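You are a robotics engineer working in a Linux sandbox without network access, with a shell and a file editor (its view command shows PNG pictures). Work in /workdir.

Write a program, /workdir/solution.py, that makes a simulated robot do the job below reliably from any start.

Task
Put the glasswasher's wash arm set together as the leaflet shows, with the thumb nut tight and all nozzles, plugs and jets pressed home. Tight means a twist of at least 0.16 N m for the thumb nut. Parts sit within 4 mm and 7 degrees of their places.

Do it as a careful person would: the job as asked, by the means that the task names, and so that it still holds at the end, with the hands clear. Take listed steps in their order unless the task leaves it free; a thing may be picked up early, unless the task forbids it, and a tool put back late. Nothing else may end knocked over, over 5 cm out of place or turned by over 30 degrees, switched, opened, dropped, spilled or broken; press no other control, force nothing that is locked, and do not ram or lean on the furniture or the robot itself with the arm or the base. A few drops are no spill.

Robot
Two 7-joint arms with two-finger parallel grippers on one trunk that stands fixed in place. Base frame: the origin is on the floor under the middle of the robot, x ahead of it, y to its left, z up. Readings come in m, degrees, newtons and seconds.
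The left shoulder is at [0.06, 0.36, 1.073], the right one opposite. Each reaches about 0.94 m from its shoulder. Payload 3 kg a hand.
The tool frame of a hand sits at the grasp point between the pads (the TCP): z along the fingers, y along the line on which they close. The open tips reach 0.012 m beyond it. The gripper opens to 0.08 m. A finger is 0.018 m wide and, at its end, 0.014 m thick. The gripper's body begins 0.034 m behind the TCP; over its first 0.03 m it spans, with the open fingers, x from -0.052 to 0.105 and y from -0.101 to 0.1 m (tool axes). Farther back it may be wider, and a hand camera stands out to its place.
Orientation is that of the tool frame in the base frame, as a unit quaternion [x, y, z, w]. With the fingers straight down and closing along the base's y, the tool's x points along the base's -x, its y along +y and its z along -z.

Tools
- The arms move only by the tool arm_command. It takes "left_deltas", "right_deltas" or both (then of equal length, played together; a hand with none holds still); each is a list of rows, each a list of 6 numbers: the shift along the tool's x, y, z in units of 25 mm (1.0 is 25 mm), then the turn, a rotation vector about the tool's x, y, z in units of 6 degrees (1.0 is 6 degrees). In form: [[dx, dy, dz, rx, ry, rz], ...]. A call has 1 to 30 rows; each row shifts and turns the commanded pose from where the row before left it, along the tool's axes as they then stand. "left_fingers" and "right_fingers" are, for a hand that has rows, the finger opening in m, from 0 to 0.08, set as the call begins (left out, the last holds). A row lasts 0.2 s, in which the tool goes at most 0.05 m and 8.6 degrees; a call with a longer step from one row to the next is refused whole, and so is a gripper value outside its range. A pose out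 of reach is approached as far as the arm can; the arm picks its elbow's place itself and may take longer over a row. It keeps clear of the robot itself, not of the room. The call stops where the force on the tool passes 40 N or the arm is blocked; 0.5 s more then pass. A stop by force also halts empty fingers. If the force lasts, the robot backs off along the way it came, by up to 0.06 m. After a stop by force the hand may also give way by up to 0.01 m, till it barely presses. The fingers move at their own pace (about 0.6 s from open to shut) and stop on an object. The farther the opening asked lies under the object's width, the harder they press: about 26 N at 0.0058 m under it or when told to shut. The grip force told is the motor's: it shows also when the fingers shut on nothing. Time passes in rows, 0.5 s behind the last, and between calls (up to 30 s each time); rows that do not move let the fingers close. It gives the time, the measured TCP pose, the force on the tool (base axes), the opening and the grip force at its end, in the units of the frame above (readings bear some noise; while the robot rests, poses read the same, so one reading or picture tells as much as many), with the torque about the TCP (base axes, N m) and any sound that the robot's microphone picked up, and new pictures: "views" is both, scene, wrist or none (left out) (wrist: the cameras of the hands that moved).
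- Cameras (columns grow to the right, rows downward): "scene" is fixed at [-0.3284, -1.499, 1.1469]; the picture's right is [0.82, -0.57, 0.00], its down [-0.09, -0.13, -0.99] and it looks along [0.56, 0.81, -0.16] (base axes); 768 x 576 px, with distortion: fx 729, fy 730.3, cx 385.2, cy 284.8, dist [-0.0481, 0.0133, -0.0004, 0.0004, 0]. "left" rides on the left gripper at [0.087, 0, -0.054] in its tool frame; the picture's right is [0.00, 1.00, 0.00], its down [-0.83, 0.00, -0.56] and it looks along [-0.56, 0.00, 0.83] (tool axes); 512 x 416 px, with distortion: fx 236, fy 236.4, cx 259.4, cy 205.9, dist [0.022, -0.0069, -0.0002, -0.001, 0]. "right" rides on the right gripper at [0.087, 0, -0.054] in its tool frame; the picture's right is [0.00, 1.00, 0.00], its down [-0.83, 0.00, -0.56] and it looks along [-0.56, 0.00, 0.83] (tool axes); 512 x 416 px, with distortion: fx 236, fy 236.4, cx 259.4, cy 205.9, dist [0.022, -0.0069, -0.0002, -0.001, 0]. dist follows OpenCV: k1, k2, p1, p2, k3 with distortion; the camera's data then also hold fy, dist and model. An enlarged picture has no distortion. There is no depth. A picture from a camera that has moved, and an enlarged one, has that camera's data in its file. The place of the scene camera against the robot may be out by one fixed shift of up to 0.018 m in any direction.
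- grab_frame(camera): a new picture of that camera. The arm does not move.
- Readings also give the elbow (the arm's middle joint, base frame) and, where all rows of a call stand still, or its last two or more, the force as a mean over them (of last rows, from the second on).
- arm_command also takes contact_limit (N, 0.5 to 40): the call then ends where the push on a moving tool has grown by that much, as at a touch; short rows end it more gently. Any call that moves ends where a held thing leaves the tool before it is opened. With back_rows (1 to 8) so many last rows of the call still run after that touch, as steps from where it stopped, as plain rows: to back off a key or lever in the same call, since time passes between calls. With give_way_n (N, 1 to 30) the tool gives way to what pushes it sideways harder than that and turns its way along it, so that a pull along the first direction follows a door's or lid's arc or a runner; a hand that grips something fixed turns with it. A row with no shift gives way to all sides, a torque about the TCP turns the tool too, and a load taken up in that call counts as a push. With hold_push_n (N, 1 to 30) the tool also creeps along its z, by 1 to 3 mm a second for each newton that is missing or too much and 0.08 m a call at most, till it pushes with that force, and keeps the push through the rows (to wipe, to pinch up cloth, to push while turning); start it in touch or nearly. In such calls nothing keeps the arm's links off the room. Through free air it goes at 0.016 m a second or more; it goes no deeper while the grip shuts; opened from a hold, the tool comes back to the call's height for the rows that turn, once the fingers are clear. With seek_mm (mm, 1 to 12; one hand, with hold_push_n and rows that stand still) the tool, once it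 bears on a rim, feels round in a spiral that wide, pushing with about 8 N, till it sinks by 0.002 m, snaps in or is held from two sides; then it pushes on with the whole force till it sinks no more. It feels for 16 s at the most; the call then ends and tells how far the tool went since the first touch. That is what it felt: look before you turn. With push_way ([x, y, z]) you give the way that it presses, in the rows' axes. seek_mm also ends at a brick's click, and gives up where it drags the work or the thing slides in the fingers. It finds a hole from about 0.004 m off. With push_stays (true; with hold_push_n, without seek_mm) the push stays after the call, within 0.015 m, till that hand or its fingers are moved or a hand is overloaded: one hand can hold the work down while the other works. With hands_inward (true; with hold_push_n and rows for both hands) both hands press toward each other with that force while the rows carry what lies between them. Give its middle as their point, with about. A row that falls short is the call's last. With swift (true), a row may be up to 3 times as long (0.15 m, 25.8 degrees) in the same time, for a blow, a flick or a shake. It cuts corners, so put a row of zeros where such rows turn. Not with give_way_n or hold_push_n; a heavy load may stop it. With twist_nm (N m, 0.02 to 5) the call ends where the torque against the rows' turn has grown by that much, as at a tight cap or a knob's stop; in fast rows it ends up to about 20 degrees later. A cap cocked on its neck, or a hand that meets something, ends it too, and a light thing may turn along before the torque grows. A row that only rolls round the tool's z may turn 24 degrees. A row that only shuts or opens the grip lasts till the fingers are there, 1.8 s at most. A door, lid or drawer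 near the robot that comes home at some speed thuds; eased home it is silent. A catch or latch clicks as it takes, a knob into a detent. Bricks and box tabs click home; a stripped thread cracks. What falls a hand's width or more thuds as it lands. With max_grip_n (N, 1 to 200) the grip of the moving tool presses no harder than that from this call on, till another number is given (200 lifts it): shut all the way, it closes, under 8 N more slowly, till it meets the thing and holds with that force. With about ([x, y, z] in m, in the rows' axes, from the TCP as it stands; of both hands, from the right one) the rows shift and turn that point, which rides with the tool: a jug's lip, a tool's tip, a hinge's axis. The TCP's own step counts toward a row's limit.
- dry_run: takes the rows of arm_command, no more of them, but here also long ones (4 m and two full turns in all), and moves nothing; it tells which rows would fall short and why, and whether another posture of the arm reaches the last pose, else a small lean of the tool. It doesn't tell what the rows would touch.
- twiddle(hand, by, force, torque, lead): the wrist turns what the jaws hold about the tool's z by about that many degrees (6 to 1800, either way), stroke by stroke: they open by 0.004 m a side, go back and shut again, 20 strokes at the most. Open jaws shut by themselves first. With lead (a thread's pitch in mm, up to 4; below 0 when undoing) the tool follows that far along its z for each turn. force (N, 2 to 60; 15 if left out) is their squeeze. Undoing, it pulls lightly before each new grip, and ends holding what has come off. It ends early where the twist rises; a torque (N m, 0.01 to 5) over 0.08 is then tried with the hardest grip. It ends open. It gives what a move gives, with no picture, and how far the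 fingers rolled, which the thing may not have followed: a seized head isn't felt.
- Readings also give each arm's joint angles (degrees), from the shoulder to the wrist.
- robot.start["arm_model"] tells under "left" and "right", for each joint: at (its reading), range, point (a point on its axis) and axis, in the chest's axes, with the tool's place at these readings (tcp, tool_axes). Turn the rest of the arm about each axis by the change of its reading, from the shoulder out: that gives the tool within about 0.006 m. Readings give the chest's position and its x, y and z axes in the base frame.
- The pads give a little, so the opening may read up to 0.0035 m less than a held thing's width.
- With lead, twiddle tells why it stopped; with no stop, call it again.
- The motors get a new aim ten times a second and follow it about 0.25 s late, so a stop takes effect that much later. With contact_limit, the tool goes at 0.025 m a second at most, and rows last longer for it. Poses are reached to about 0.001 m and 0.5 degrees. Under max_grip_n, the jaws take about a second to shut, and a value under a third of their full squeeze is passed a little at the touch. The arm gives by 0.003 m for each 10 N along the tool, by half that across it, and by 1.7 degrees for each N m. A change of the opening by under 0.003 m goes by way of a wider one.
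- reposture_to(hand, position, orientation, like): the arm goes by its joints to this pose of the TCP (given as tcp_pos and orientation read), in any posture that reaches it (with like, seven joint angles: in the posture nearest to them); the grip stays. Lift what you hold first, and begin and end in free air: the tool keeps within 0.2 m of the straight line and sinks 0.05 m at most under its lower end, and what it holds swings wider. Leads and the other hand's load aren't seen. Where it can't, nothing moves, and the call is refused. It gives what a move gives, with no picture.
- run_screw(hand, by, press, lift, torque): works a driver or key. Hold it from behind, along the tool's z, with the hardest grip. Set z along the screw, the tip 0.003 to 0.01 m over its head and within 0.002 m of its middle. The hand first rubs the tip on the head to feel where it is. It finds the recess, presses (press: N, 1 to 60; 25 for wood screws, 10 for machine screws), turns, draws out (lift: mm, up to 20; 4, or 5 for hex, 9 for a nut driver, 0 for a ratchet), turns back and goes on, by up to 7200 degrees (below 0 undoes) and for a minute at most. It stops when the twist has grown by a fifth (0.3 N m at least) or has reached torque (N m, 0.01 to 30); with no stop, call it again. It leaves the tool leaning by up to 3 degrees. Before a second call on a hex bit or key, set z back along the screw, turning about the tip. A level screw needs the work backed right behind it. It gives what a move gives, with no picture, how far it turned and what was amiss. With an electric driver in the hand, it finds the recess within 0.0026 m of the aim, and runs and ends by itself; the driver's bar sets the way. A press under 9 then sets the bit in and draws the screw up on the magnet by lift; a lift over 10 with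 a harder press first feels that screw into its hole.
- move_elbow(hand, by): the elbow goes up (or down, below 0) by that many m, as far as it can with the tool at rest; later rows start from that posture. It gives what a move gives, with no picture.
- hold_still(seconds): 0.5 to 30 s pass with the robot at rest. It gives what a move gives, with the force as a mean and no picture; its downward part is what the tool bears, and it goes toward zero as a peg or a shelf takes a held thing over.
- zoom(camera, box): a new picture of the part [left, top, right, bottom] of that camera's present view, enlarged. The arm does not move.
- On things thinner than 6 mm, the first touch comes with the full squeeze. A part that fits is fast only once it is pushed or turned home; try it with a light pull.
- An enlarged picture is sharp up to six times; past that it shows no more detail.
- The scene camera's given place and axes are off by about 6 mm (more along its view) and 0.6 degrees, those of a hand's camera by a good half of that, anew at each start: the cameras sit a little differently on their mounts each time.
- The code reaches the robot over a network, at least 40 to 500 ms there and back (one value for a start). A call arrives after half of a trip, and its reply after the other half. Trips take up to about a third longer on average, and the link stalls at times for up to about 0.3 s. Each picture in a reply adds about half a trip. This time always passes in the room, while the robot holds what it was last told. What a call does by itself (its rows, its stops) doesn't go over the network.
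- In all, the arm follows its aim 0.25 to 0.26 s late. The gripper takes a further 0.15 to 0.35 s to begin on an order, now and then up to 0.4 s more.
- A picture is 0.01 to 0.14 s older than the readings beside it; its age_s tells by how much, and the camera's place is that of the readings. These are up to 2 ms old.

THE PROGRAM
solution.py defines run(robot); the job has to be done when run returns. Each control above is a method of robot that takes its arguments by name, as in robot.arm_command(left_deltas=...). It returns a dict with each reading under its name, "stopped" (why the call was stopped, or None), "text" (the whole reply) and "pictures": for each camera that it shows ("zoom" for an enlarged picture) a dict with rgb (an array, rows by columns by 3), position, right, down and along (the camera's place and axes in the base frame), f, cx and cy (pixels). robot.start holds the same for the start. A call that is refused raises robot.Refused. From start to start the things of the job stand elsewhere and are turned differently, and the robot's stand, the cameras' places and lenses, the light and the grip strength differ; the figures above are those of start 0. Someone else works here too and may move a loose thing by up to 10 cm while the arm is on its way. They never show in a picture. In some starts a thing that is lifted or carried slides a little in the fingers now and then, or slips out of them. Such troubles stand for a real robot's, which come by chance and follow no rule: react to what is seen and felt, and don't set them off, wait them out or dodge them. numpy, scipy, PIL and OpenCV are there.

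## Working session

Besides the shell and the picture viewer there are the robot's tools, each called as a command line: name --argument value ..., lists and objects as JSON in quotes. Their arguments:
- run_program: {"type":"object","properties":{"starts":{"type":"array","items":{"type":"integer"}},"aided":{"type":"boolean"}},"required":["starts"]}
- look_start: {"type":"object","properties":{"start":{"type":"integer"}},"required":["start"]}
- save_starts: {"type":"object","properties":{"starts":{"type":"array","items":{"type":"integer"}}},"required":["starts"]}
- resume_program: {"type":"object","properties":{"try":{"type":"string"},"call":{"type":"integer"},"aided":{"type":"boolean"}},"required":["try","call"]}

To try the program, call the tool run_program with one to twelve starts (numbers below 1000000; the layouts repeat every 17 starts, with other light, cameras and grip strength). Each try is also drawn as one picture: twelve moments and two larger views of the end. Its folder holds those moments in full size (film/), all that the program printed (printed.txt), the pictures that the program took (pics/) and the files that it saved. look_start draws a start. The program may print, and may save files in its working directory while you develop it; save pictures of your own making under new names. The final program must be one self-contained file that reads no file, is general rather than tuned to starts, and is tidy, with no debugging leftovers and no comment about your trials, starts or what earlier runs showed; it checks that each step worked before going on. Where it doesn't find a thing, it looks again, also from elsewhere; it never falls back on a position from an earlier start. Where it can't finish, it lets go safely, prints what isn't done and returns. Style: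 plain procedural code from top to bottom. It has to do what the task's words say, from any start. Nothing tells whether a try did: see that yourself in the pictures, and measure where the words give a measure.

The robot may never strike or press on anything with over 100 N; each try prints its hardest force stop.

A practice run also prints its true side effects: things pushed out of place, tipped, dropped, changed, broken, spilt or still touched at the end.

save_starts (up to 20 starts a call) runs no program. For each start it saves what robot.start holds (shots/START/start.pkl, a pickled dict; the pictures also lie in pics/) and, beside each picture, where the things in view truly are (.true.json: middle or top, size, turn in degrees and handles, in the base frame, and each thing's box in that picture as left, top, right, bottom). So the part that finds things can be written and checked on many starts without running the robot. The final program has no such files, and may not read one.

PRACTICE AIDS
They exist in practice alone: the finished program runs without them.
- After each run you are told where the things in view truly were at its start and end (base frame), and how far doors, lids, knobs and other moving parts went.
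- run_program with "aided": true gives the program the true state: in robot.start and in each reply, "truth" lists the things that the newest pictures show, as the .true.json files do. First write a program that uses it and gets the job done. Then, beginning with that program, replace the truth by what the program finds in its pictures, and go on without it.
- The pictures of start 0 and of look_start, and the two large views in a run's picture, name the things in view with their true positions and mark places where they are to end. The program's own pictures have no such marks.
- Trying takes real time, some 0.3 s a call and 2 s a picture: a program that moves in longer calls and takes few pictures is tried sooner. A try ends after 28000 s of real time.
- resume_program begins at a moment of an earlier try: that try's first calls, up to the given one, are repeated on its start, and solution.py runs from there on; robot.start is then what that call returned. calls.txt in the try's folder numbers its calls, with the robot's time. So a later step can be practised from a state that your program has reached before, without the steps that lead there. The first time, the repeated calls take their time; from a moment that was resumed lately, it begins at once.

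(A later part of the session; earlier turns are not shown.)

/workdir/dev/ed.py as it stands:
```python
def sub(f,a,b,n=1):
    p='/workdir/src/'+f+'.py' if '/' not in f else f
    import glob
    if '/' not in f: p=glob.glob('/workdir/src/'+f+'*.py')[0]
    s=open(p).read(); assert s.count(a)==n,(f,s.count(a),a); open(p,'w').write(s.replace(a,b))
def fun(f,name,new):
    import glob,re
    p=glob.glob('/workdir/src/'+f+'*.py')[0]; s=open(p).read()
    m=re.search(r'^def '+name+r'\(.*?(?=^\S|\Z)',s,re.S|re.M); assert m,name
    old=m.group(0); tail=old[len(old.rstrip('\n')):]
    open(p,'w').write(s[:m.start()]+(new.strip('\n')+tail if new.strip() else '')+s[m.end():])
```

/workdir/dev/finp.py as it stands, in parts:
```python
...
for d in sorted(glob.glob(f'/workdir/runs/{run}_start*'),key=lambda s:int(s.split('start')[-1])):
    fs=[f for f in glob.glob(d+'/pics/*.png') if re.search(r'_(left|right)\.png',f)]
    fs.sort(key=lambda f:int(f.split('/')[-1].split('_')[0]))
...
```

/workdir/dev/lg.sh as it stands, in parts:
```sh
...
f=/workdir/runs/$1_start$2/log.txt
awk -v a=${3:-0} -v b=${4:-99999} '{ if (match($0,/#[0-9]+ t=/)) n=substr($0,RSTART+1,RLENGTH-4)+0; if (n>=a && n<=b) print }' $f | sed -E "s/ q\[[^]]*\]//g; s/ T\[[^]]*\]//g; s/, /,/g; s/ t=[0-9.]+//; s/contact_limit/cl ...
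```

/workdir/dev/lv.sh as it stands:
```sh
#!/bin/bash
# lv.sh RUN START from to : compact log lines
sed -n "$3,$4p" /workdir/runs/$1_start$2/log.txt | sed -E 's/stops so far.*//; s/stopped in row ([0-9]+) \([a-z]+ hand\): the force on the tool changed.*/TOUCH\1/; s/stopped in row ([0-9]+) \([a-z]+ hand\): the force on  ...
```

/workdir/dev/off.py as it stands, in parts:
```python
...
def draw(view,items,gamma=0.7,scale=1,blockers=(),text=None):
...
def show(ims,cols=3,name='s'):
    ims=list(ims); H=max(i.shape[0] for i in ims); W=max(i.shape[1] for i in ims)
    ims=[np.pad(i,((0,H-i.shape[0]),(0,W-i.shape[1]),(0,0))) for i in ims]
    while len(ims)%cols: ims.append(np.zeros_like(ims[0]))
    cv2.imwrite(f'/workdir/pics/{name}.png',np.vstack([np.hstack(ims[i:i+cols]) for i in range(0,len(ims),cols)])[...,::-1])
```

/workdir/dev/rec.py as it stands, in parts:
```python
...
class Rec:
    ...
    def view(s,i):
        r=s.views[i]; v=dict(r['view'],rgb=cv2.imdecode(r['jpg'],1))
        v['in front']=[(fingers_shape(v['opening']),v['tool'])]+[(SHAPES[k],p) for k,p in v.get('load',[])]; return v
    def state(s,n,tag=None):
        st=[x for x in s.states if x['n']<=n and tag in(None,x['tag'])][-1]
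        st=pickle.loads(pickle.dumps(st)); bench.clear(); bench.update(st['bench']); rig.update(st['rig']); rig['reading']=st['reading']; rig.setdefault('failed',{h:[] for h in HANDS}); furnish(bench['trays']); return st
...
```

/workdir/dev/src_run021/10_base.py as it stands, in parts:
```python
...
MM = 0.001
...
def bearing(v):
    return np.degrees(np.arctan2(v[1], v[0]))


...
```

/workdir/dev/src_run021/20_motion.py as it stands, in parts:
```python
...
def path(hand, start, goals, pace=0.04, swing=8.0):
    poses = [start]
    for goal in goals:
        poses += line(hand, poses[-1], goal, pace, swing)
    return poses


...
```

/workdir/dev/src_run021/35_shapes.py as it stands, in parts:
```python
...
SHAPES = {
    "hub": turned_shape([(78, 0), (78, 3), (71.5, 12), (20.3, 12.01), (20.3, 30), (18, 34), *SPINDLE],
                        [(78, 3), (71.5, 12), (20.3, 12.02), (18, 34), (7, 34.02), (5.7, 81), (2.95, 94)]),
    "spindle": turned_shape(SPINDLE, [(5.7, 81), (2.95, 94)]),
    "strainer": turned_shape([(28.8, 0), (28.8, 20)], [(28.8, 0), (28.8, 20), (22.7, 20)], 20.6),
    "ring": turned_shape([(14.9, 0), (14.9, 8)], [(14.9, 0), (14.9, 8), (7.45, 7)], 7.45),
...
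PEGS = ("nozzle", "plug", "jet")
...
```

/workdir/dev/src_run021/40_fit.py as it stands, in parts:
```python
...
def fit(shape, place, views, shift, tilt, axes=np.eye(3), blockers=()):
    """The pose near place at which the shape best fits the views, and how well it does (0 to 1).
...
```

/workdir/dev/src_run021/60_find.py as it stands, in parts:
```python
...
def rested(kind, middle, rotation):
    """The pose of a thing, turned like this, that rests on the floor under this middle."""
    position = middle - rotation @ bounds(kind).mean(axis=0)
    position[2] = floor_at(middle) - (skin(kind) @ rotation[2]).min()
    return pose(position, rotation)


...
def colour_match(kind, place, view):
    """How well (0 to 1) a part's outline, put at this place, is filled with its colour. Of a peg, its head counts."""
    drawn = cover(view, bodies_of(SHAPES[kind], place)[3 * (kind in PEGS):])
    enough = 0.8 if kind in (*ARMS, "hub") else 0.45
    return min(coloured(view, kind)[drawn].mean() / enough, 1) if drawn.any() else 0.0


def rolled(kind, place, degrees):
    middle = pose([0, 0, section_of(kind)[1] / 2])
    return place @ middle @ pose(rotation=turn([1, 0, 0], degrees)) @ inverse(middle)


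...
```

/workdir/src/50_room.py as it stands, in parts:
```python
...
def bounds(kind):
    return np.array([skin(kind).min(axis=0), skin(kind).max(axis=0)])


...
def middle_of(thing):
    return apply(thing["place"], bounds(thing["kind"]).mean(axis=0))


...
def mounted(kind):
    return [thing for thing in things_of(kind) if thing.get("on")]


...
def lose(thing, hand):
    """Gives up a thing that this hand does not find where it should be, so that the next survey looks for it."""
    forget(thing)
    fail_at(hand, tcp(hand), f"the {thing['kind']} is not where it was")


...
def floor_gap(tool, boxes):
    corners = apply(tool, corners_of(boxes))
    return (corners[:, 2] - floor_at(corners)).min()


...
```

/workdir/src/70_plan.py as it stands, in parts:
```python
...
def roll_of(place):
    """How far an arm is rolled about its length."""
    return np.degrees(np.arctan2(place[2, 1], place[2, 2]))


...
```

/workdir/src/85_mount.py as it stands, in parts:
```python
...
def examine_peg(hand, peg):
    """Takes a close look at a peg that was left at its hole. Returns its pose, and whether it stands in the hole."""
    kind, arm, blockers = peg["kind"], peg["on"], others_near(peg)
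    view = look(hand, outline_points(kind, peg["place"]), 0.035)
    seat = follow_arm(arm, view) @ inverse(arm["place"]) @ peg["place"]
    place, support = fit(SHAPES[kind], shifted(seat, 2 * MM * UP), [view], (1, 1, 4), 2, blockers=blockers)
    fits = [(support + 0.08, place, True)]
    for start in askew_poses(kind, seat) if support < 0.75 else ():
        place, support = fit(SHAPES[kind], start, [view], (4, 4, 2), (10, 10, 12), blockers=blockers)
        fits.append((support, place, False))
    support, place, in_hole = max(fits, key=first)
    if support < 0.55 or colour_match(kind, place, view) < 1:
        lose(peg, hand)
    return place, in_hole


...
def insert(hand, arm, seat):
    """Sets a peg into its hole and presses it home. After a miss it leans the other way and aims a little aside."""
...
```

```bash
cd /workdir; tail -qn1 runs/023_start*/log.txt | cut -c1-70; grep -n "TROUBLE\|^> add_part rinse" runs/023_start132/log.txt; n=$(grep -n "^> add_part rinse" runs/023_start132/log.txt | head -1 | cut -d: -f1); dev/lv.sh 023 132 $n 2000 | grep -v "fit fit_side\|^ *#\|^ *<[a-qs-z]\|follow_tray\|<ring\|measure_hub" | cut -c1-150 | head -70
```

```text
calls 907 views 210 cpu 198.1199 wall 3484.5796 rss 304 {'hold_still':
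calls 623 views 144 cpu 50.9607 wall 2378.3074 rss 297 {'hold_still': 
calls 543 views 127 cpu 42.5589 wall 2106.5559 rss 299 {'hold_still': 
calls 272 views 69 cpu 71.5751 wall 697.7172 rss 299 {'hold_still': [1
177:> add_part rinse arm 1
281:   !! TROUBLE examine the rinse arm is not where it was
319:> add_part rinse arm 1
355:  !! TROUBLE inspect_side the rinse arm is not where it was
393:> add_part rinse arm 1
429:  !! TROUBLE inspect_side the rinse arm is not where it was
500:> add_part rinse arm 1
543:   !! TROUBLE examine the rinse arm is not where it was
> add_part rinse arm 1
 > inspect_side <rinse arm [356.3,283.9,749.3]>
 < best_spin ((inf,None,None),0) 0.0s
 < best_spin ((3.5045,left,P[363.0,221.3,765.8]z[0.0,0.0,-1.0]y89.7),0) 0.0s
 > take left <rinse arm [370.3,281.3,750.9]> P[363.0,221.3,765.8]z[0.0,0.0,-1.0]y89.7
  > examine <rinse arm [370.3,281.3,750.9]> (v34)
   fit examine_arm rinse arm v[34] s=0.80 d[-0.1,0.0,-0.1] r[0.1,-0.1,0.0] err[0.2,-2.7,-0.3]
  < examine True 0.1s
  > examine <rinse arm [370.2,281.3,750.8]> (v34,v35)
   fit examine_arm rinse arm v[34,35] s=0.87 d[0.0,0.0,-0.2] r[0.1,-0.1,0.0] err[0.2,-2.7,-0.5]
  < examine True 0.1s
  fit close_on rinse arm v[36] s=0.83 d[0.0,0.0,0] r[0,-0.8,0.4] err[0.1,-2.7,-0.6]
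 < best_spin ((inf,None,None),0) 0.0s
 > put_down left
  < best_resting_place (P[853.0,454.2,767.0]z[0.421,-0.24,-0.875]y-120.0,P[819.7,405.8,740.4]z[0.0,0,1.0]y-119.9) 0.6s
  > ease_over left
  > let_go left
 < best_spin ((0.2616,left,P[804.7,379.8,755.4]z[0,0.0,-1.0]y60.1),0) 0.0s
 > take left <rinse arm [819.7,405.8,740.4]> P[804.7,379.8,755.4]z[0,0.0,-1.0]y60.1
  > examine <rinse arm [819.7,405.8,740.4]> (v37)
   fit examine_arm rinse arm v[37] s=0.43 d[1.5,0.5,-0.7] r[0.5,0.5,1.8] err[-9.8,9.3,-4.3]
   fit examine_arm rinse arm v[37] s=0.39 d[-1.9,-1.3,0.3] r[3.5,6.4,1.5] err[-12.5,7.2,0.4]
   fit examine_arm rinse arm v[37] s=0.58 d[-0.7,-0.8,-0.9] r[3.1,5.8,2.4] err[-11.5,7.6,0.1]
  < examine False 0.1s
 > inspect_side <rinse arm [819.7,405.8,740.4]>
 < best_spin ((inf,None,None),0) 0.0s
 < best_spin ((0.5264,left,P[812.1,376.6,764.1]z[0.0,0.0,-1.0]y62.5),0) 0.1s
 > take left <rinse arm [821.9,405.3,750.6]> P[812.1,376.6,764.1]z[0.0,0.0,-1.0]y62.5
  > examine <rinse arm [821.9,405.3,750.6]> (v40)
   fit examine_arm rinse arm v[40] s=0.34 d[1.5,-0.6,0.0] r[-0.1,0.1,0.7] err[-3.5,5.7,5.0]
   !! TROUBLE examine the rinse arm is not where it was
> withdraw
> survey
 < recognise None 8.9s
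    <rinse arm [823.7,400.4,753.8]> [0.8858,-0.4632,0.0278] 
> add_part rinse arm 1
 > inspect_side <rinse arm [823.7,400.4,753.8]>
  !! TROUBLE inspect_side the rinse arm is not where it was
> withdraw
> survey
 < recognise None 9.7s
    <rinse arm [824.3,400.8,753.6]> [0.8856,-0.4633,0.0338] 
> add_part rinse arm 1
 > inspect_side <rinse arm [824.3,400.8,753.6]>
  !! TROUBLE inspect_side the rinse arm is not where it was
> withdraw
> survey
 < recognise None 11.1s
 < recognise None 10.9s
    <rinse arm [824.3,400.6,753.8]> [0.8859,-0.463,0.0279] 
> add_part rinse arm 1
 > inspect_side <rinse arm [824.3,400.6,753.8]>
 < best_spin ((inf,None,None),0) 0.0s
 < best_spin ((inf,None,None),0) 0.0s
 < best_spin ((0.0001,left,P[836.8,390.3,770.0]z[0.242,-0.242,-0.94]y135.0,[0.0,0.025,0.0]),0) 0.1s
 > drag left <rinse arm [833.0,396.1,740.1]> P[836.8,390.3,770.0]z[0.242,-0.242,-0.94]y135.0 [0.0,0.025,0.0]
  > examine <rinse arm [833.0,396.1,740.1]> (v69)
   fit examine_arm rinse arm v[69] s=0.72 d[1.5,0.1,0.8] r[-0.6,-1.0,0.1] err[5.3,-1.7,-3.3]
   !! TROUBLE examine the rinse arm is not where it was
calls 272 views 69 cpu 71.5751 wall 697.7172 rss 299 {'hold_still': [1.0,1.0],'arm_command': [140.0,480.0],'grab_frame': [4.0,5.0],'zoom': [127.0,134.
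```

```bash
cd /workdir; n=$(grep -n "> put_down" runs/023_start132/log.txt | head -1 | cut -d: -f1); dev/lv.sh 023 132 $((n-6)) $((n+14)) | cut -c1-150; cd dev; python3 rec.py 023 132 36-40,69 3 0.85 plain
```

```text
   fit examine_arm rinse arm v[34,35] s=0.87 d[0.0,0.0,-0.2] r[0.1,-0.1,0.0] err[0.2,-2.7,-0.5]
  < examine True 0.1s
  #134 n=1 fingers=0.0 | l p[363.2,222.1,765.8] F[-0.3,-0.3,0.2] w13.8 g22.3 
  fit close_on rinse arm v[36] s=0.83 d[0.0,0.0,0] r[0,-0.8,0.4] err[0.1,-2.7,-0.6]
  #136 n=4 | l p[363.3,221.2,801.1] F[1.0,-0.2,-1.9] w13.8 g22.3 
 < best_spin ((inf,None,None),0) 0.0s
 > put_down left
  < best_resting_place (P[853.0,454.2,767.0]z[0.421,-0.24,-0.875]y-120.0,P[819.7,405.8,740.4]z[0.0,0,1.0]y-119.9) 0.6s
  #137 n=24 | l p[852.7,455.7,809.7] F[-0.8,0.1,-2.7] w13.8 g22.0 
  #138 n=4 cl=6 | l p[852.6,455.7,776.2] F[-0.6,-0.1,-1.9] w13.8 g21.7 
  #139 n=12 cl=2.5 | l p[853.2,455.1,766.4] F[-0.2,0.1,-1.4] w13.8 g21.7 
  > ease_over left
   #140 n=1 fingers=0.0198 | l p[853.4,455.3,767.9] F[0.6,-0.1,2.2] w20.1 g1.0 
   #141 n=10 cl=6 | l p[846.1,458.9,767.7] F[2.5,-0.2,4.0] w20.4 g0.8 
   #142 n=7 cl=6 fingers=0.03 | l p[837.6,464.0,775.7] F[0.7,-0.3,-0.2] w30.6 g0.0 
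  > let_go left
   #143 n=2 fingers=0.0396 | l p[837.0,464.3,775.4] F[-0.5,0.5,0.0] w39.4 g0.0 
   #144 n=14 cl=6 | l p[837.3,463.9,835.2] F[-0.4,0.3,0.3] w39.4 g0.0 
 < best_spin ((0.2616,left,P[804.7,379.8,755.4]z[0,0.0,-1.0]y60.1),0) 0.0s
 > take left <rinse arm [819.7,405.8,740.4]> P[804.7,379.8,755.4]z[0,0.0,-1.0]y60.1
  #145 n=24 fingers=0.0306 | l p[804.7,381.0,811.1] F[-0.6,0.6,-0.3] w30.6 g0.0 
```

View /workdir/pics/s.png

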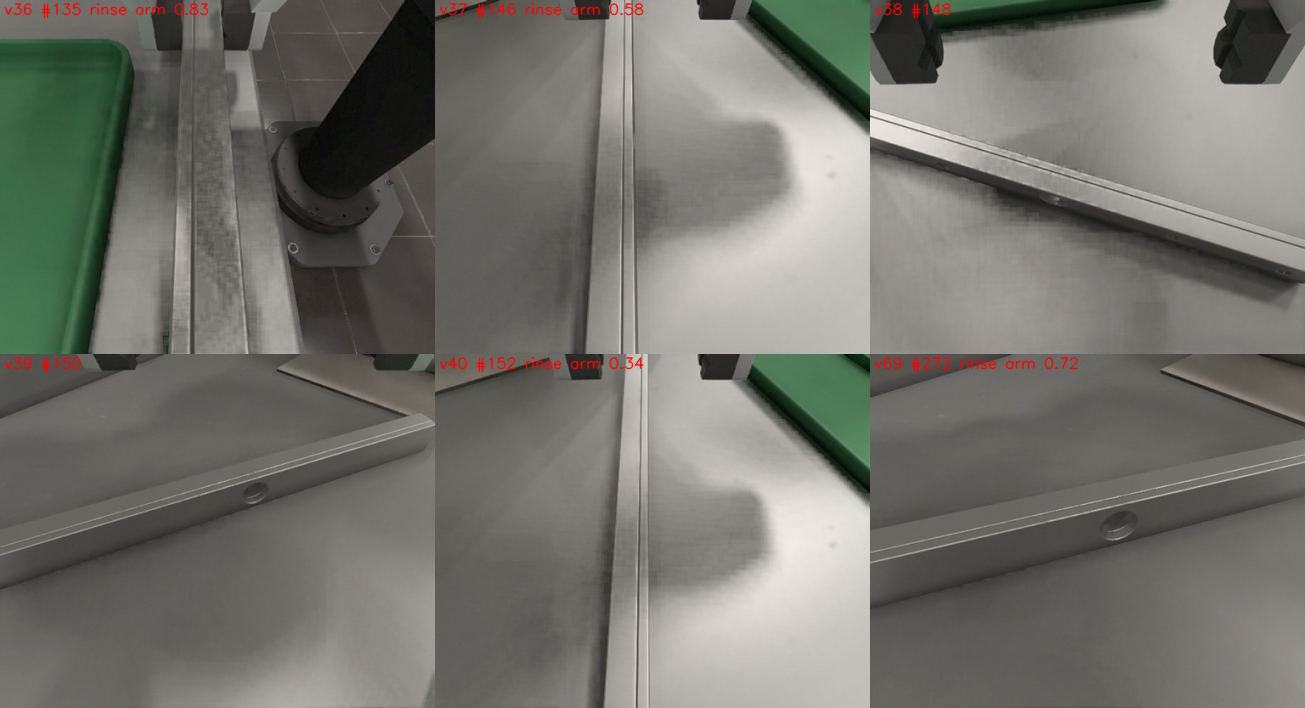

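```bash
cd /workdir/dev; cat > side.py <<'EOF'
from rec import *
import re,off
def cases(only=None):
  for d in sorted(glob.glob('/workdir/runs/0*_start*')):
    run,st=re.findall(r'(\d+)_start(\d+)',d)[0]
    if int(run)<16 or not os.path.exists(d+'/rec.pkl') or '> inspect_side' not in open(d+'/log.txt').read() or only not in(None,run): continue
    R=Rec(run,st); seen=set()
    for f in R.fits:
        if f['who']=='fit_side' and tuple(f['ids']) not in seen:
            seen.add(tuple(f['ids'])); R.state(f['n'])
            tr=[x for x in (R.views[f['ids'][-1]].get('truth') or []) if x['name']=='rinse arm']
            yield run,st,R,[R.view(i) for i in f['ids']],f['start'],np.array(tr[0]['centre']) if tr else None
if __name__=='__main__':
  ims=[]
  for run,st,R,views,start,tr in cases('023'):
    ids=[v['id'] for v in views]; F=[f for f in R.fits if f['who']=='fit_side' and f['ids']==ids]; out=[]
    for f in F:
        if f['tilt']!=0: bar=f
        else: out.append((bar['support']+(f['support']-.45)*(f['support']>0),bar['support'],f['support'],f['place']))
    print(run,st,ids,'start err',((middle_of(dict(kind='rinse arm',place=start))-tr)/MM).round(1),round(bearing(start[:3,0]),1))
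    out.sort(key=first,reverse=True)
    for o in out[:4]: print('   ',np.round(o[:3],2),round(roll_of(o[3])),round(bearing(o[3][:3,0]),1),((middle_of(dict(kind='rinse arm',place=o[3]))-tr)/MM).round(1))
    if st=='132' and ids[0]>35: ims+=[draw(v,[(SHAPES['rinse arm'],out[0][3])],scale=.85*512/v['rgb'].shape[1],text=str(v['id'])) for v in views]
  show(ims[:2]+ims[2:4]+ims[-2:],3)
EOF
python3 side.py; sed -n '/^def search/,/^def fit(/p' ../src/40_fit.py; sed -n '/^def rested/,/^def /p;/^def rolled/,/^def /p' ../src/60_find.py
```

```text
023 132 [32, 33] start err [ 0.3 -0.2  0.8] 89.6
    [0.9  0.94 0.41] -91 89.7 [ 0.3 -2.7 -0.2]
    [0.84 0.94 0.34] 89 89.7 [  0.5 -14.1  -0.1]
    [0.76 0.75 0.45] 97 89.8 [-14.3   3.1   1.2]
    [0.63 0.77 0.31] 100 89.6 [10.4 -3.7 -2.8]
023 132 [38, 39] start err [-11.3   8.8   0.2] -119.9
    [0.87 0.69 0.63] -41 -117.5 [-5.   6.3  5. ]
    [0.82 0.84 0.43] -15 -117.4 [ 5.7  1.1 -2.6]
    [0.81 0.73 0.53] -95 -117.7 [ -2.8 -10.9  -2.2]
    [0.76 0.66 0.55] -42 -118.2 [ 1.1  4.9 -2. ]
023 132 [47, 48] start err [-1.1  0.1  0.6] 62.4
    [0.71 0.85 0.31] 95 62.5 [ 1.2 -3.2 -3.6]
    [0.62 0.63 0.44] 42 62.6 [-6.2  6.   4.5]
    [0.58 0.7  0.33] 97 62.3 [ 0.5 -5.4 -2.5]
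    [0.58 0.64 0.39] 15 62.3 [ 4.5 -1.2 -3.9]
023 132 [55, 56] start err [-0.5  0.6  0.7] 62.4
    [0.66 0.71 0.4 ] 96 62.3 [ 4.4  1.2 -2.6]
    [0.65 0.83 0.26] 95 62.6 [ 1.  -4.8 -3.7]
    [0.62 0.72 0.35] -5 62.7 [ 9.   8.6 -4.9]
    [0.62 0.63 0.44] 42 62.5 [-5.2  7.4  4.7]
023 132 [67, 68] start err [-0.5  0.4  0.5] 62.4
    [0.83 0.79 0.49] 18 62.4 [ 3.9 -1.8 -4.2]
    [0.75 0.85 0.34] 95 62.6 [ 3.1 -1.1 -3.8]
    [0.7  0.72 0.43] -33 62.6 [ 5.1  5.4 -0.8]
    [0.59 0.7  0.34] 96 62.3 [ 3.7 -0.6 -2.6]
def search(shape, place, views, spread, axes, blockers):
    """The best of many random poses within the spread, narrowed down over a few rounds."""
    parts = []
    for view in views:
        points, normals = visible_edges(shape, place, view, blockers)
        if len(points):
            every = len(points) // 150 + 1
            points, (nx, ny) = points[::every], normals[::every].T
            rates = pixel_rates(view, points, place[:3, 3], axes) * spread
            parts.append((view, project(view, points), rates, np.column_stack([nx * nx - ny * ny, 2 * nx * ny])))
    if not parts:
        return place
    sway = np.mean([np.sqrt((rates ** 2).mean(axis=(0, 1))) for _, _, rates, _ in parts], axis=0)
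    random = np.random.default_rng(0)
    changes = random.uniform(-1, 1, (2000, 6))
    blur = 1.5
    while np.prod(np.maximum(sway / blur, 1)) > 600:
        blur *= 1.2
    while True:
        scores = 0
        for view, pixels, rates, doubled in parts:
            moved = pixels + np.einsum("pij,nj->npi", rates, changes)
            scores = scores + (sample(blurred_edges(view, blur), moved) * doubled).sum(axis=(1, 2))
        best = changes[np.argsort(-scores)[:25]]
        if blur <= 1.5:
            return nudged(place, best[0] * spread, axes)
        jitter = random.normal(size=(30, 25, 6)) * np.minimum(0.6 * blur / np.maximum(sway, 1e-9), 0.3)
        changes = np.clip(np.vstack([best, (best + jitter).reshape(-1, 6)]), -1, 1)
        blur /= 1.6


def edges_near(view, pixels, normals, reach):
    """Offsets (pixels) and strengths (0 to 1) of the edges that cross each point's normal."""
    steps = np.arange(-reach - 2, reach + 3)
    across = pixels[:, None] + steps[None, :, None] * normals[:, None]
    along = (normals[:, ::-1] * [1, -1])[:, None]
    profile = sum(sample(smooth(view), across + shift * along) for shift in (-2, 0, 2)) / 3
    slope = np.sqrt(((profile[:, 2:] - profile[:, :-2]) ** 2).mean(axis=-1)) / 2
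    before, here, after = slope[:, :-2], slope[:, 1:-1], slope[:, 2:]
    peak = (here > before) & (here >= after)
    offsets = steps[2:-2] + np.where(peak, (after - before) / np.maximum(4 * here - 2 * before - 2 * after, 1e-6), 0)
    faint = FAINT * (profile[:, 2:-2].mean(axis=-1) + 40)
    steepest = slope.max(axis=1, keepdims=True).clip(1e-6)
    return offsets, peak * here ** 4 / (here ** 4 + faint ** 4) * (here / steepest) ** 0.5


def refine(shape, place, views, spread, axes, blockers, anchor):
    """Draws the shape's edges onto the nearest edges in the views. Also gives the share that found one."""
    support = 0.0
    for width in (3.0, 2.0, 1.4, 1.0):
        found = []
        for view in views:
            points, normals = visible_edges(shape, place, view, blockers)
            if len(points):
                rates = np.einsum("pi,pij->pj", normals, pixel_rates(view, points, place[:3, 3], axes))
                found.append((rates * spread, *edges_near(view, project(view, points), normals, int(3 * width) + 1)))
        if sum(len(part[0]) for part in found) < 12:
            return place, 0.0
        rates, offsets, strengths = (np.concatenate(part) for part in zip(*found))
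        drift = np.concatenate([axes.T @ (place[:3, 3] - anchor[:3, 3]),
                                axes.T @ rotation_vector(place[:3, :3] @ anchor[:3, :3].T)]) / spread
        change = np.zeros(6)
        for _ in range(6):
            match = strengths * np.exp(-0.5 * ((offsets - (rates @ change)[:, None]) / width) ** 2)
            shares = match / (match.sum(axis=1, keepdims=True) + 0.1) / (3 * width) ** 2
            change = np.linalg.solve(rates.T * shares.sum(axis=1) @ rates + 4 * np.eye(6),
                                     rates.T @ (shares * offsets).sum(axis=1) - 4 * drift)
        place = nudged(place, change * spread, axes)
        support = (strengths * (np.abs(offsets - (rates @ change)[:, None]) < 1.5)).max(axis=1).mean()
    return place, float(support)


def fit(shape, place, views, shift, tilt, axes=np.eye(3), blockers=()):
def rested(kind, middle, rotation):
    """The pose of a thing, turned like this, that rests on the floor under this middle."""
    position = middle - rotation @ bounds(kind).mean(axis=0)
    position[2] = floor_at(middle) - (skin(kind) @ rotation[2]).min()
    return pose(position, rotation)


def attitude(place):
def rolled(kind, place, degrees):
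    middle = pose([0, 0, section_of(kind)[1] / 2])
    return place @ middle @ pose(rotation=turn([1, 0, 0], degrees)) @ inverse(middle)


def edge_support(shape, place, views):
```

View /workdir/pics/s.png

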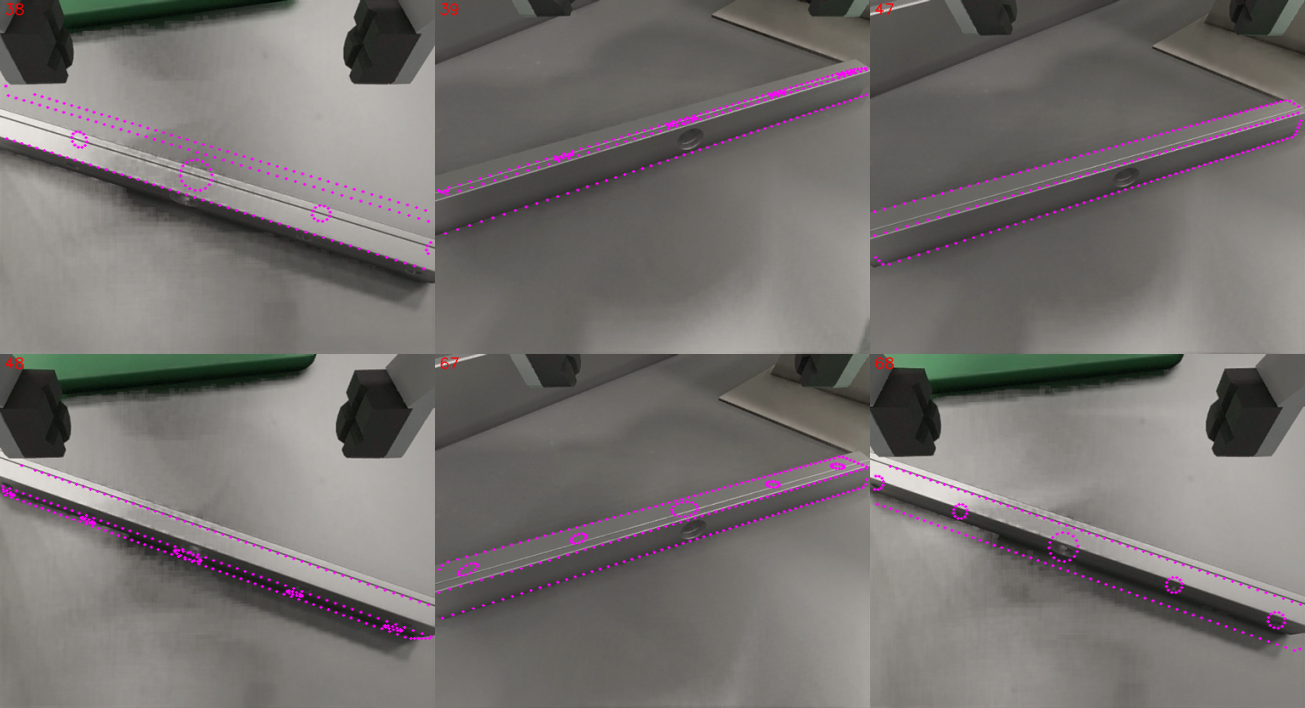

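```bash
cd /workdir; grep -n "^ \?> \(add_part\|take\|drag\|make_room\|put_down\|spin_arms\|stand_on\|insert\|tighten\|press_home\)\|TROUBLE" runs/023_start114/log.txt | sed -E 's/ P\[.*//; s/> //; s/\.[0-9]//g; s/, /,/g; s/ (left|right)//; s/insert.*/in/; s/add_part /\n==/; s/^[0-9]+: ?//' | tr '\n' '|' | sed 's/||==/\n/g' | cut -c1-700; echo; for s in 114 127 122; do grep -A9 "> make_room" runs/023_start$s/log.txt | grep "fingers=0.0 \|n=2[0-9] " | sed -E 's/ q\[.*//; s/ t=[0-9.]+//' | cut -c1-130; done; grep "fit measure_hub" runs/023_start114/log.txt | sed -E 's/.*s=/s=/; s/ r\[[^]]*\]//' | tr '\n' ';'
```

```text
|==strainer 1|take <strainer [621,220,744]>|  !! TROUBLE examine the strainer is not where it was
strainer 1|take <strainer [580,194,744]>
ring 1|take <ring [352,-76,740]>
wash arm 1|take <wash arm [379,285,749]>
rinse arm 1|take <rinse arm [471,163,750]>|  !! TROUBLE measure_hub the hub is not where it was|put_down
rinse arm 1|take <rinse arm [730,-524,740]>
ring 2|take <ring [309,147,740]>
nut 1|take <nut [360,52,740]>|tighten_nut
nozzle 1|take <nozzle [659,-178,740]>|take <nozzle [576,-343,744]>|in
nozzle 2|take <nozzle [476,-417,744]>|in
nozzle 3|take <nozzle [428,-420,744]>|in
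nozzle 4|take <nozzle [659,-496,744]>|in
nozzle 5|spin_arms 80|drag <nozzle [671,-190,747]>|drag <nozzle [660,-197,747]>|drag <nozzle [669,-193,747]>|drag <nozzle [655,-200,747]>|drag <nozzle [651,-213,747]>|take <nozzle [655,-204,747]>| !! TROUBLE take the fingers did not get hold of the nozzle
nozzle 5|take <nozzle [657,-212,747]>|put_down|take <nozzle [748,-388,747]>|in
nozzle 6|take <nozzle [466,-549,740]>|in
plug 1|take <plug [376,-171,740]>|in
plug 2|take <plug [625,-153,740]>|in
jet 1|spin_arms 25|take <jet [463,-267,744]>|in
jet 2|spin_arms -80|take <jet [594,-170,746]>|take <jet [595,-172,746]>|put_down|take <jet [585,15,746]>|in
jet 3|take <jet [763,-301,746]>|drag <jet [346,-493,750]>|take <jet [359,-484,750]>|drag <jet [345,-491,750]>|take <jet [361,-488,750]>|drag <jet [345,-489,750]>|take <jet [361,-486,750]>|drag <jet [344,-490,750]>|take <jet [361,-487,750]>|drag <jet [345,-486,750]>|take <jet [360,-486,750]>|drag <jet [346,-490,750]>|take <jet [359,-484,750]>|drag <jet [347,-490,750]>|take <jet [360,-486,750]>|drag <jet [348,-489,750]>|!! TROUBLE |==the jet could not be brought to its place
jet 3|take <jet [358,-485,750]>|in
jet 4|take <jet [767,-304,740]>|in
nozzle 6
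plug 2
jet 4|

 #137  n=1 fingers=0.0 | l p[640.7, 53.0, 835.0] F[0.2, 0.6, 0.8] T[-0.07, 0.06, 0.1] w7.1 g43.5
 #138  n=29 | l p[604.5, 56.0, 835.2] F[8.6, 3.1, 0.3] T[-0.08, 0.14, -0.05] w7.1 g43.6
 #464  n=24 | r p[327.4, -468.9, 1068.2] F[-0.6, 0.3, 0.0] T[-0.02, 0.02, 0.0] w17.1 g0.1
 #469  n=1 fingers=0.0 | l p[604.6, 54.7, 849.1] F[-0.2, 0.4, 0.1] T[-0.01, 0.0, 0.01] w32.8 g43.4
 #470  n=29 | l p[642.3, 55.2, 849.3] F[-10.1, 0.9, -2.9] T[0.07, 0.06, 0.05] w32.8 g42.7
 #173  n=1 fingers=0.0 | l p[593.3, 62.1, 834.9] F[0.9, 0.1, -0.1] T[-0.1, -0.15, -0.05] w7.5 g38.3
 #174  n=29 | l p[555.6, 64.1, 835.1] F[6.6, 2.0, 0.6] T[0.05, -0.02, 0.01] w7.5 g39.1
 #502  n=1 fingers=0.0 | l p[555.9, 63.6, 849.8] F[3.0, 0.6, 0.5] T[0.03, 0.02, 0.03] w32.7 g38.9
 #503  n=28 | l p[591.9, 63.3, 849.7] F[-9.0, 2.3, 1.9] T[0.13, 0.12, 0.01] w32.7 g38.9
s=0.53 d[-1.7, -0.9, 0.0] err[-1.7, -0.9, 0.2];s=0.54 d[1.5, 0.9, 0.0] err[-0.2, 0.0, 0.2];s=0.12 d[-0.8, -2.2, 0.0] err?;s=0.52 d[-1.1, -0.3, 0.0] err[-0.9, -0.6, 0.2];s=0.50 d[-0.6, 0.4, 0.0] err[-0.5, -0.2, 0.2];s=0.54 d[-0.1, -0.8, -0.0] err[0.2, -0.7, 0.2];s=0.44 d[-0.1, 0.1, 0.0] err[0.0, -0.6, 0.2];
```

```bash
cd /workdir/dev; cat > b3.py <<'EOF'
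from rec import *
import off
R=Rec('019','83'); s=[s for s in R.states if s['tag']=='examine_peg'][0]; R.state(s['n'],'examine_peg'); v=R.view(63); off.look=lambda *a,**k:v
peg=[t for k in PEGS for t in mounted(k) if not t.get('home')][0]; L=[]; f0=off.fit
def f(*a,**k): r=f0(*a,**k); L.append(r); return r
off.fit=f
try: examine_peg(v['hand'],peg)
except Trouble: pass
L=sorted(L[1:],key=second,reverse=True)[:3]
for p,s in L: print(round(s,2),colour_match(peg['kind'],p,v),p[:3,2])
show([draw(v,[(SHAPES[peg['kind']],p)],scale=.7) for p,s in L],3)
EOF
python3 b3.py; sed -n '/^def colour_match/,/^def /p' ../src/60_find.py
```

```text
0.68 0.0 [-0.969  0.248 -0.014]
0.68 1 [ 0.337 -0.931  0.139]
0.68 0.0 [-0.965 -0.259  0.041]
def colour_match(kind, place, view):
    """How well (0 to 1) a part's outline, put at this place, is filled with its colour. Of a peg, its head counts."""
    drawn = cover(view, bodies_of(SHAPES[kind], place)[3 * (kind in PEGS):])
    enough = 0.8 if kind in (*ARMS, "hub") else 0.45
    return min(coloured(view, kind)[drawn].mean() / enough, 1) if drawn.any() else 0.0


def rolled(kind, place, degrees):
```

View /workdir/pics/s.png

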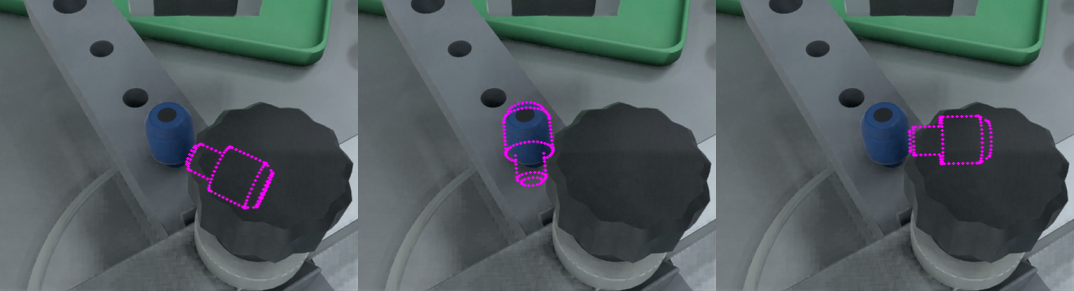

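```bash
cd /workdir; cat > /tmp/e3.py <<'EOF'
import sys; sys.path.insert(0,'/workdir/dev')
from ed import *
sub('85','''    support, place, in_hole = max(fits, key=first)
    if support < 0.55 or colour_match(kind, place, view) < 1:
        lose(peg, hand)
    return place, in_hole
''','''    fits = [entry for entry in fits if entry[0] > 0.55 and colour_match(kind, entry[1], view) == 1]
    if not fits:
        lose(peg, hand)
    return max(fits, key=first)[1:]
''')
EOF
python3 /tmp/e3.py; sed -n '/^def visible_edges/,/^def /p' src/40_fit.py; cd dev; cat > side2.py <<'EOF'
from side import *
def cands(kind,start0,views,zs,seam=True):
    arm={'kind':kind,'place':start0}; middle=middle_of(arm); low,high=SHAPES[kind]['boxes'][0]
    seams=[[(low[0],y,4*MM),(high[0],y,4*MM)] for y in (low[1],high[1])]
    bar=dict(SHAPES[kind],rims=[],lines=np.vstack([SHAPES[kind]['lines'],seams]) if seam else SHAPES[kind]['lines']); holes=dict(SHAPES[kind],lines=[],rims=SHAPES[kind]['rims'][1:])
    flat=rolled(kind,start0,-roll_of(start0)); out=[]
    for roll,aside in itertools.product((90,-90,35,0,-35),(0,-.013,.013)):
        start=rested(kind,middle+aside*flat[:3,1],rolled(kind,flat,roll)[:3,:3])
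        place,support=fit(bar,start,views,(7,7,zs),(8 if abs(roll)==35 else 3,2,2),flat[:3,:3])
        placed,seen=fit(holes,place,views,(16,.7,.7),0,flat[:3,:3])
        out.append((support,seen,floor_gap(placed,bounds(kind)[None]),placed))
    return out
res=[]; ims=[]
for run,st,R,views,start,tr in cases():
    ids=[v['id'] for v in views]; out=cands('rinse arm',start,views,1.5); res.append((run,st,ids,tr,out))
    sc=lambda o:o[0]+.5*(o[1]-.45)*(o[1]>0)-30*abs(o[2])
    out.sort(key=sc,reverse=True); b=out[0]; alt=[o for o in out if o[3][:3,2]@b[3][:3,2]<.9][0]
    f=lambda o:f"{sc(o):.2f} s{o[0]:.2f} h{o[1]:.2f} z{o[2]/MM:.1f} roll{roll_of(o[3]):.0f}@{bearing(o[3][:3,0]):.0f}"
    print(run,st,ids,f(b),'' if tr is None else ((middle_of(dict(kind='rinse arm',place=b[3]))-tr)/MM).round(1),'| alt',f(alt))
    ims+=[draw(v,[(SHAPES['rinse arm'],b[3])],scale=.45*512/v['rgb'].shape[1],text=f"{st} {v['id']}") for v in views]
show(ims,6)
EOF
timeout 500 python3 side2.py
```

```text
def visible_edges(shape, place, view, blockers=()):
    """The points of a shape's edges that a view shows (base frame), with their normals in the picture."""
    eye = apply(inverse(place), view["camera"][:3, 3])
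    points, ways = outline(shape, eye, 6 * np.linalg.norm(eye) / view["f"])
    ranges = np.linalg.norm(eye - points, axis=1, keepdims=True)
    steps = np.concatenate([[0.4, 0.8, 1.4, 2, 3], np.arange(4.5, 120, 3)])[:, None, None] * MM
    sight = points + (eye - points) * np.minimum(steps / ranges, 1)
    shown = ~inside(shape, sight, 0.05 * MM).any(axis=0)
    for other, other_place in blockers:
        shown &= ~inside(other, apply(inverse(other_place) @ place, sight)).any(axis=0)
    sight = eye + (points - eye) * np.minimum(np.arange(0.06, 0.17, 0.002)[:, None, None], ranges - 0.4 * MM) / ranges
    for other, other_place in view["in front"]:
        if other is not shape:
            shown &= ~inside(other, apply(inverse(other_place) @ place, sight)).any(axis=0)
    pixels = project(view, apply(place, points))
    shown &= ((pixels > 3) & (pixels < np.array(view["rgb"].shape[1::-1]) - 4)).all(axis=1)
    along = project(view, apply(place, points + 0.1 * MM * ways)) - pixels
    normals = along[:, ::-1] * [1, -1] / np.maximum(np.linalg.norm(along, axis=1, keepdims=True), 1e-9)
    return apply(place, points[shown]), normals[shown]


def sample(image, pixels):
016 30 [55, 56] 1.03 s0.91 h0.75 z-0.7 roll-91@89 [-0.3 -0.2 -0.6] | alt 0.73 s0.78 h0.36 z-0.1 roll86@89
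017 37 [38, 39] 0.25 s0.57 h0.25 z-7.5 roll-36@-4 [-3.7  2.7  8.3] | alt 0.22 s0.34 h0.34 z-2.3 roll-0@-2
017 47 [32, 33] 0.90 s0.92 h0.41 z-0.3 roll-91@90 [-0.6  5.5 -0.2] | alt 0.82 s0.80 h0.58 z-1.4 roll88@90
018 64 [32, 33] 0.98 s0.96 h0.58 z1.3 roll-90@89  | alt 0.85 s0.80 h0.56 z0.3 roll91@90
018 64 [45] 1.03 s0.88 h0.82 z-1.3 roll41@60  | alt 0.96 s0.96 h0.00 z0.1 roll89@60
018 64 [53, 54] 0.99 s0.86 h0.75 z0.7 roll88@62  | alt 0.62 s0.70 h0.32 z0.4 roll-91@62
018 64 [65, 66] 0.96 s0.86 h0.71 z1.0 roll88@62  | alt 0.66 s0.71 h0.40 z0.8 roll-91@62
018 64 [71, 72] 0.72 s0.82 h0.34 z1.4 roll90@120  | alt 0.65 s0.70 h0.40 z-0.8 roll-97@120
019 81 [32, 33] 0.89 s0.96 h0.38 z-1.1 roll-90@89  | alt 0.78 s0.82 h0.48 z-1.8 roll90@90
019 81 [38, 39] 0.82 s0.90 h0.36 z-1.3 roll-92@-119  | alt 0.51 s0.57 h0.38 z1.1 roll35@-119
019 81 [47, 48] 0.93 s0.90 h0.59 z-1.3 roll91@62  | alt 0.69 s0.76 h0.45 z-2.2 roll-93@62
020 98 [32, 33] 0.89 s0.96 h0.39 z-1.1 roll-90@89  | alt 0.79 s0.81 h0.52 z-1.7 roll90@89
020 98 [46, 47] 1.06 s0.92 h0.80 z-1.1 roll-90@-119  | alt 0.63 s0.71 h0.40 z-1.8 roll91@-119
023 132 [32, 33] 0.91 s0.95 h0.38 z-0.3 roll-91@90 [ 0.3 -5.9 -0. ] | alt 0.74 s0.75 h0.44 z-0.4 roll90@89
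023 132 [38, 39] 0.81 s0.88 h0.37 z-1.1 roll-91@-117 [ 3.4  4.8 -0.5] | alt 0.58 s0.78 h0.13 z-1.3 roll86@-117
023 132 [47, 48] 0.96 s0.91 h0.59 z-0.7 roll90@63 [ 0.5  0.4 -0.4] | alt 0.65 s0.74 h0.38 z-2.0 roll-95@62
023 132 [55, 56] 0.96 s0.91 h0.60 z-0.6 roll90@63 [ 0.8  0.3 -0.3] | alt 0.74 s0.84 h0.26 z-0.0 roll21@62
023 132 [67, 68] 0.93 s0.89 h0.58 z-0.7 roll90@63 [ 0.7  0.2 -0.4] | alt 0.68 s0.74 h0.46 z-2.3 roll-95@62
```

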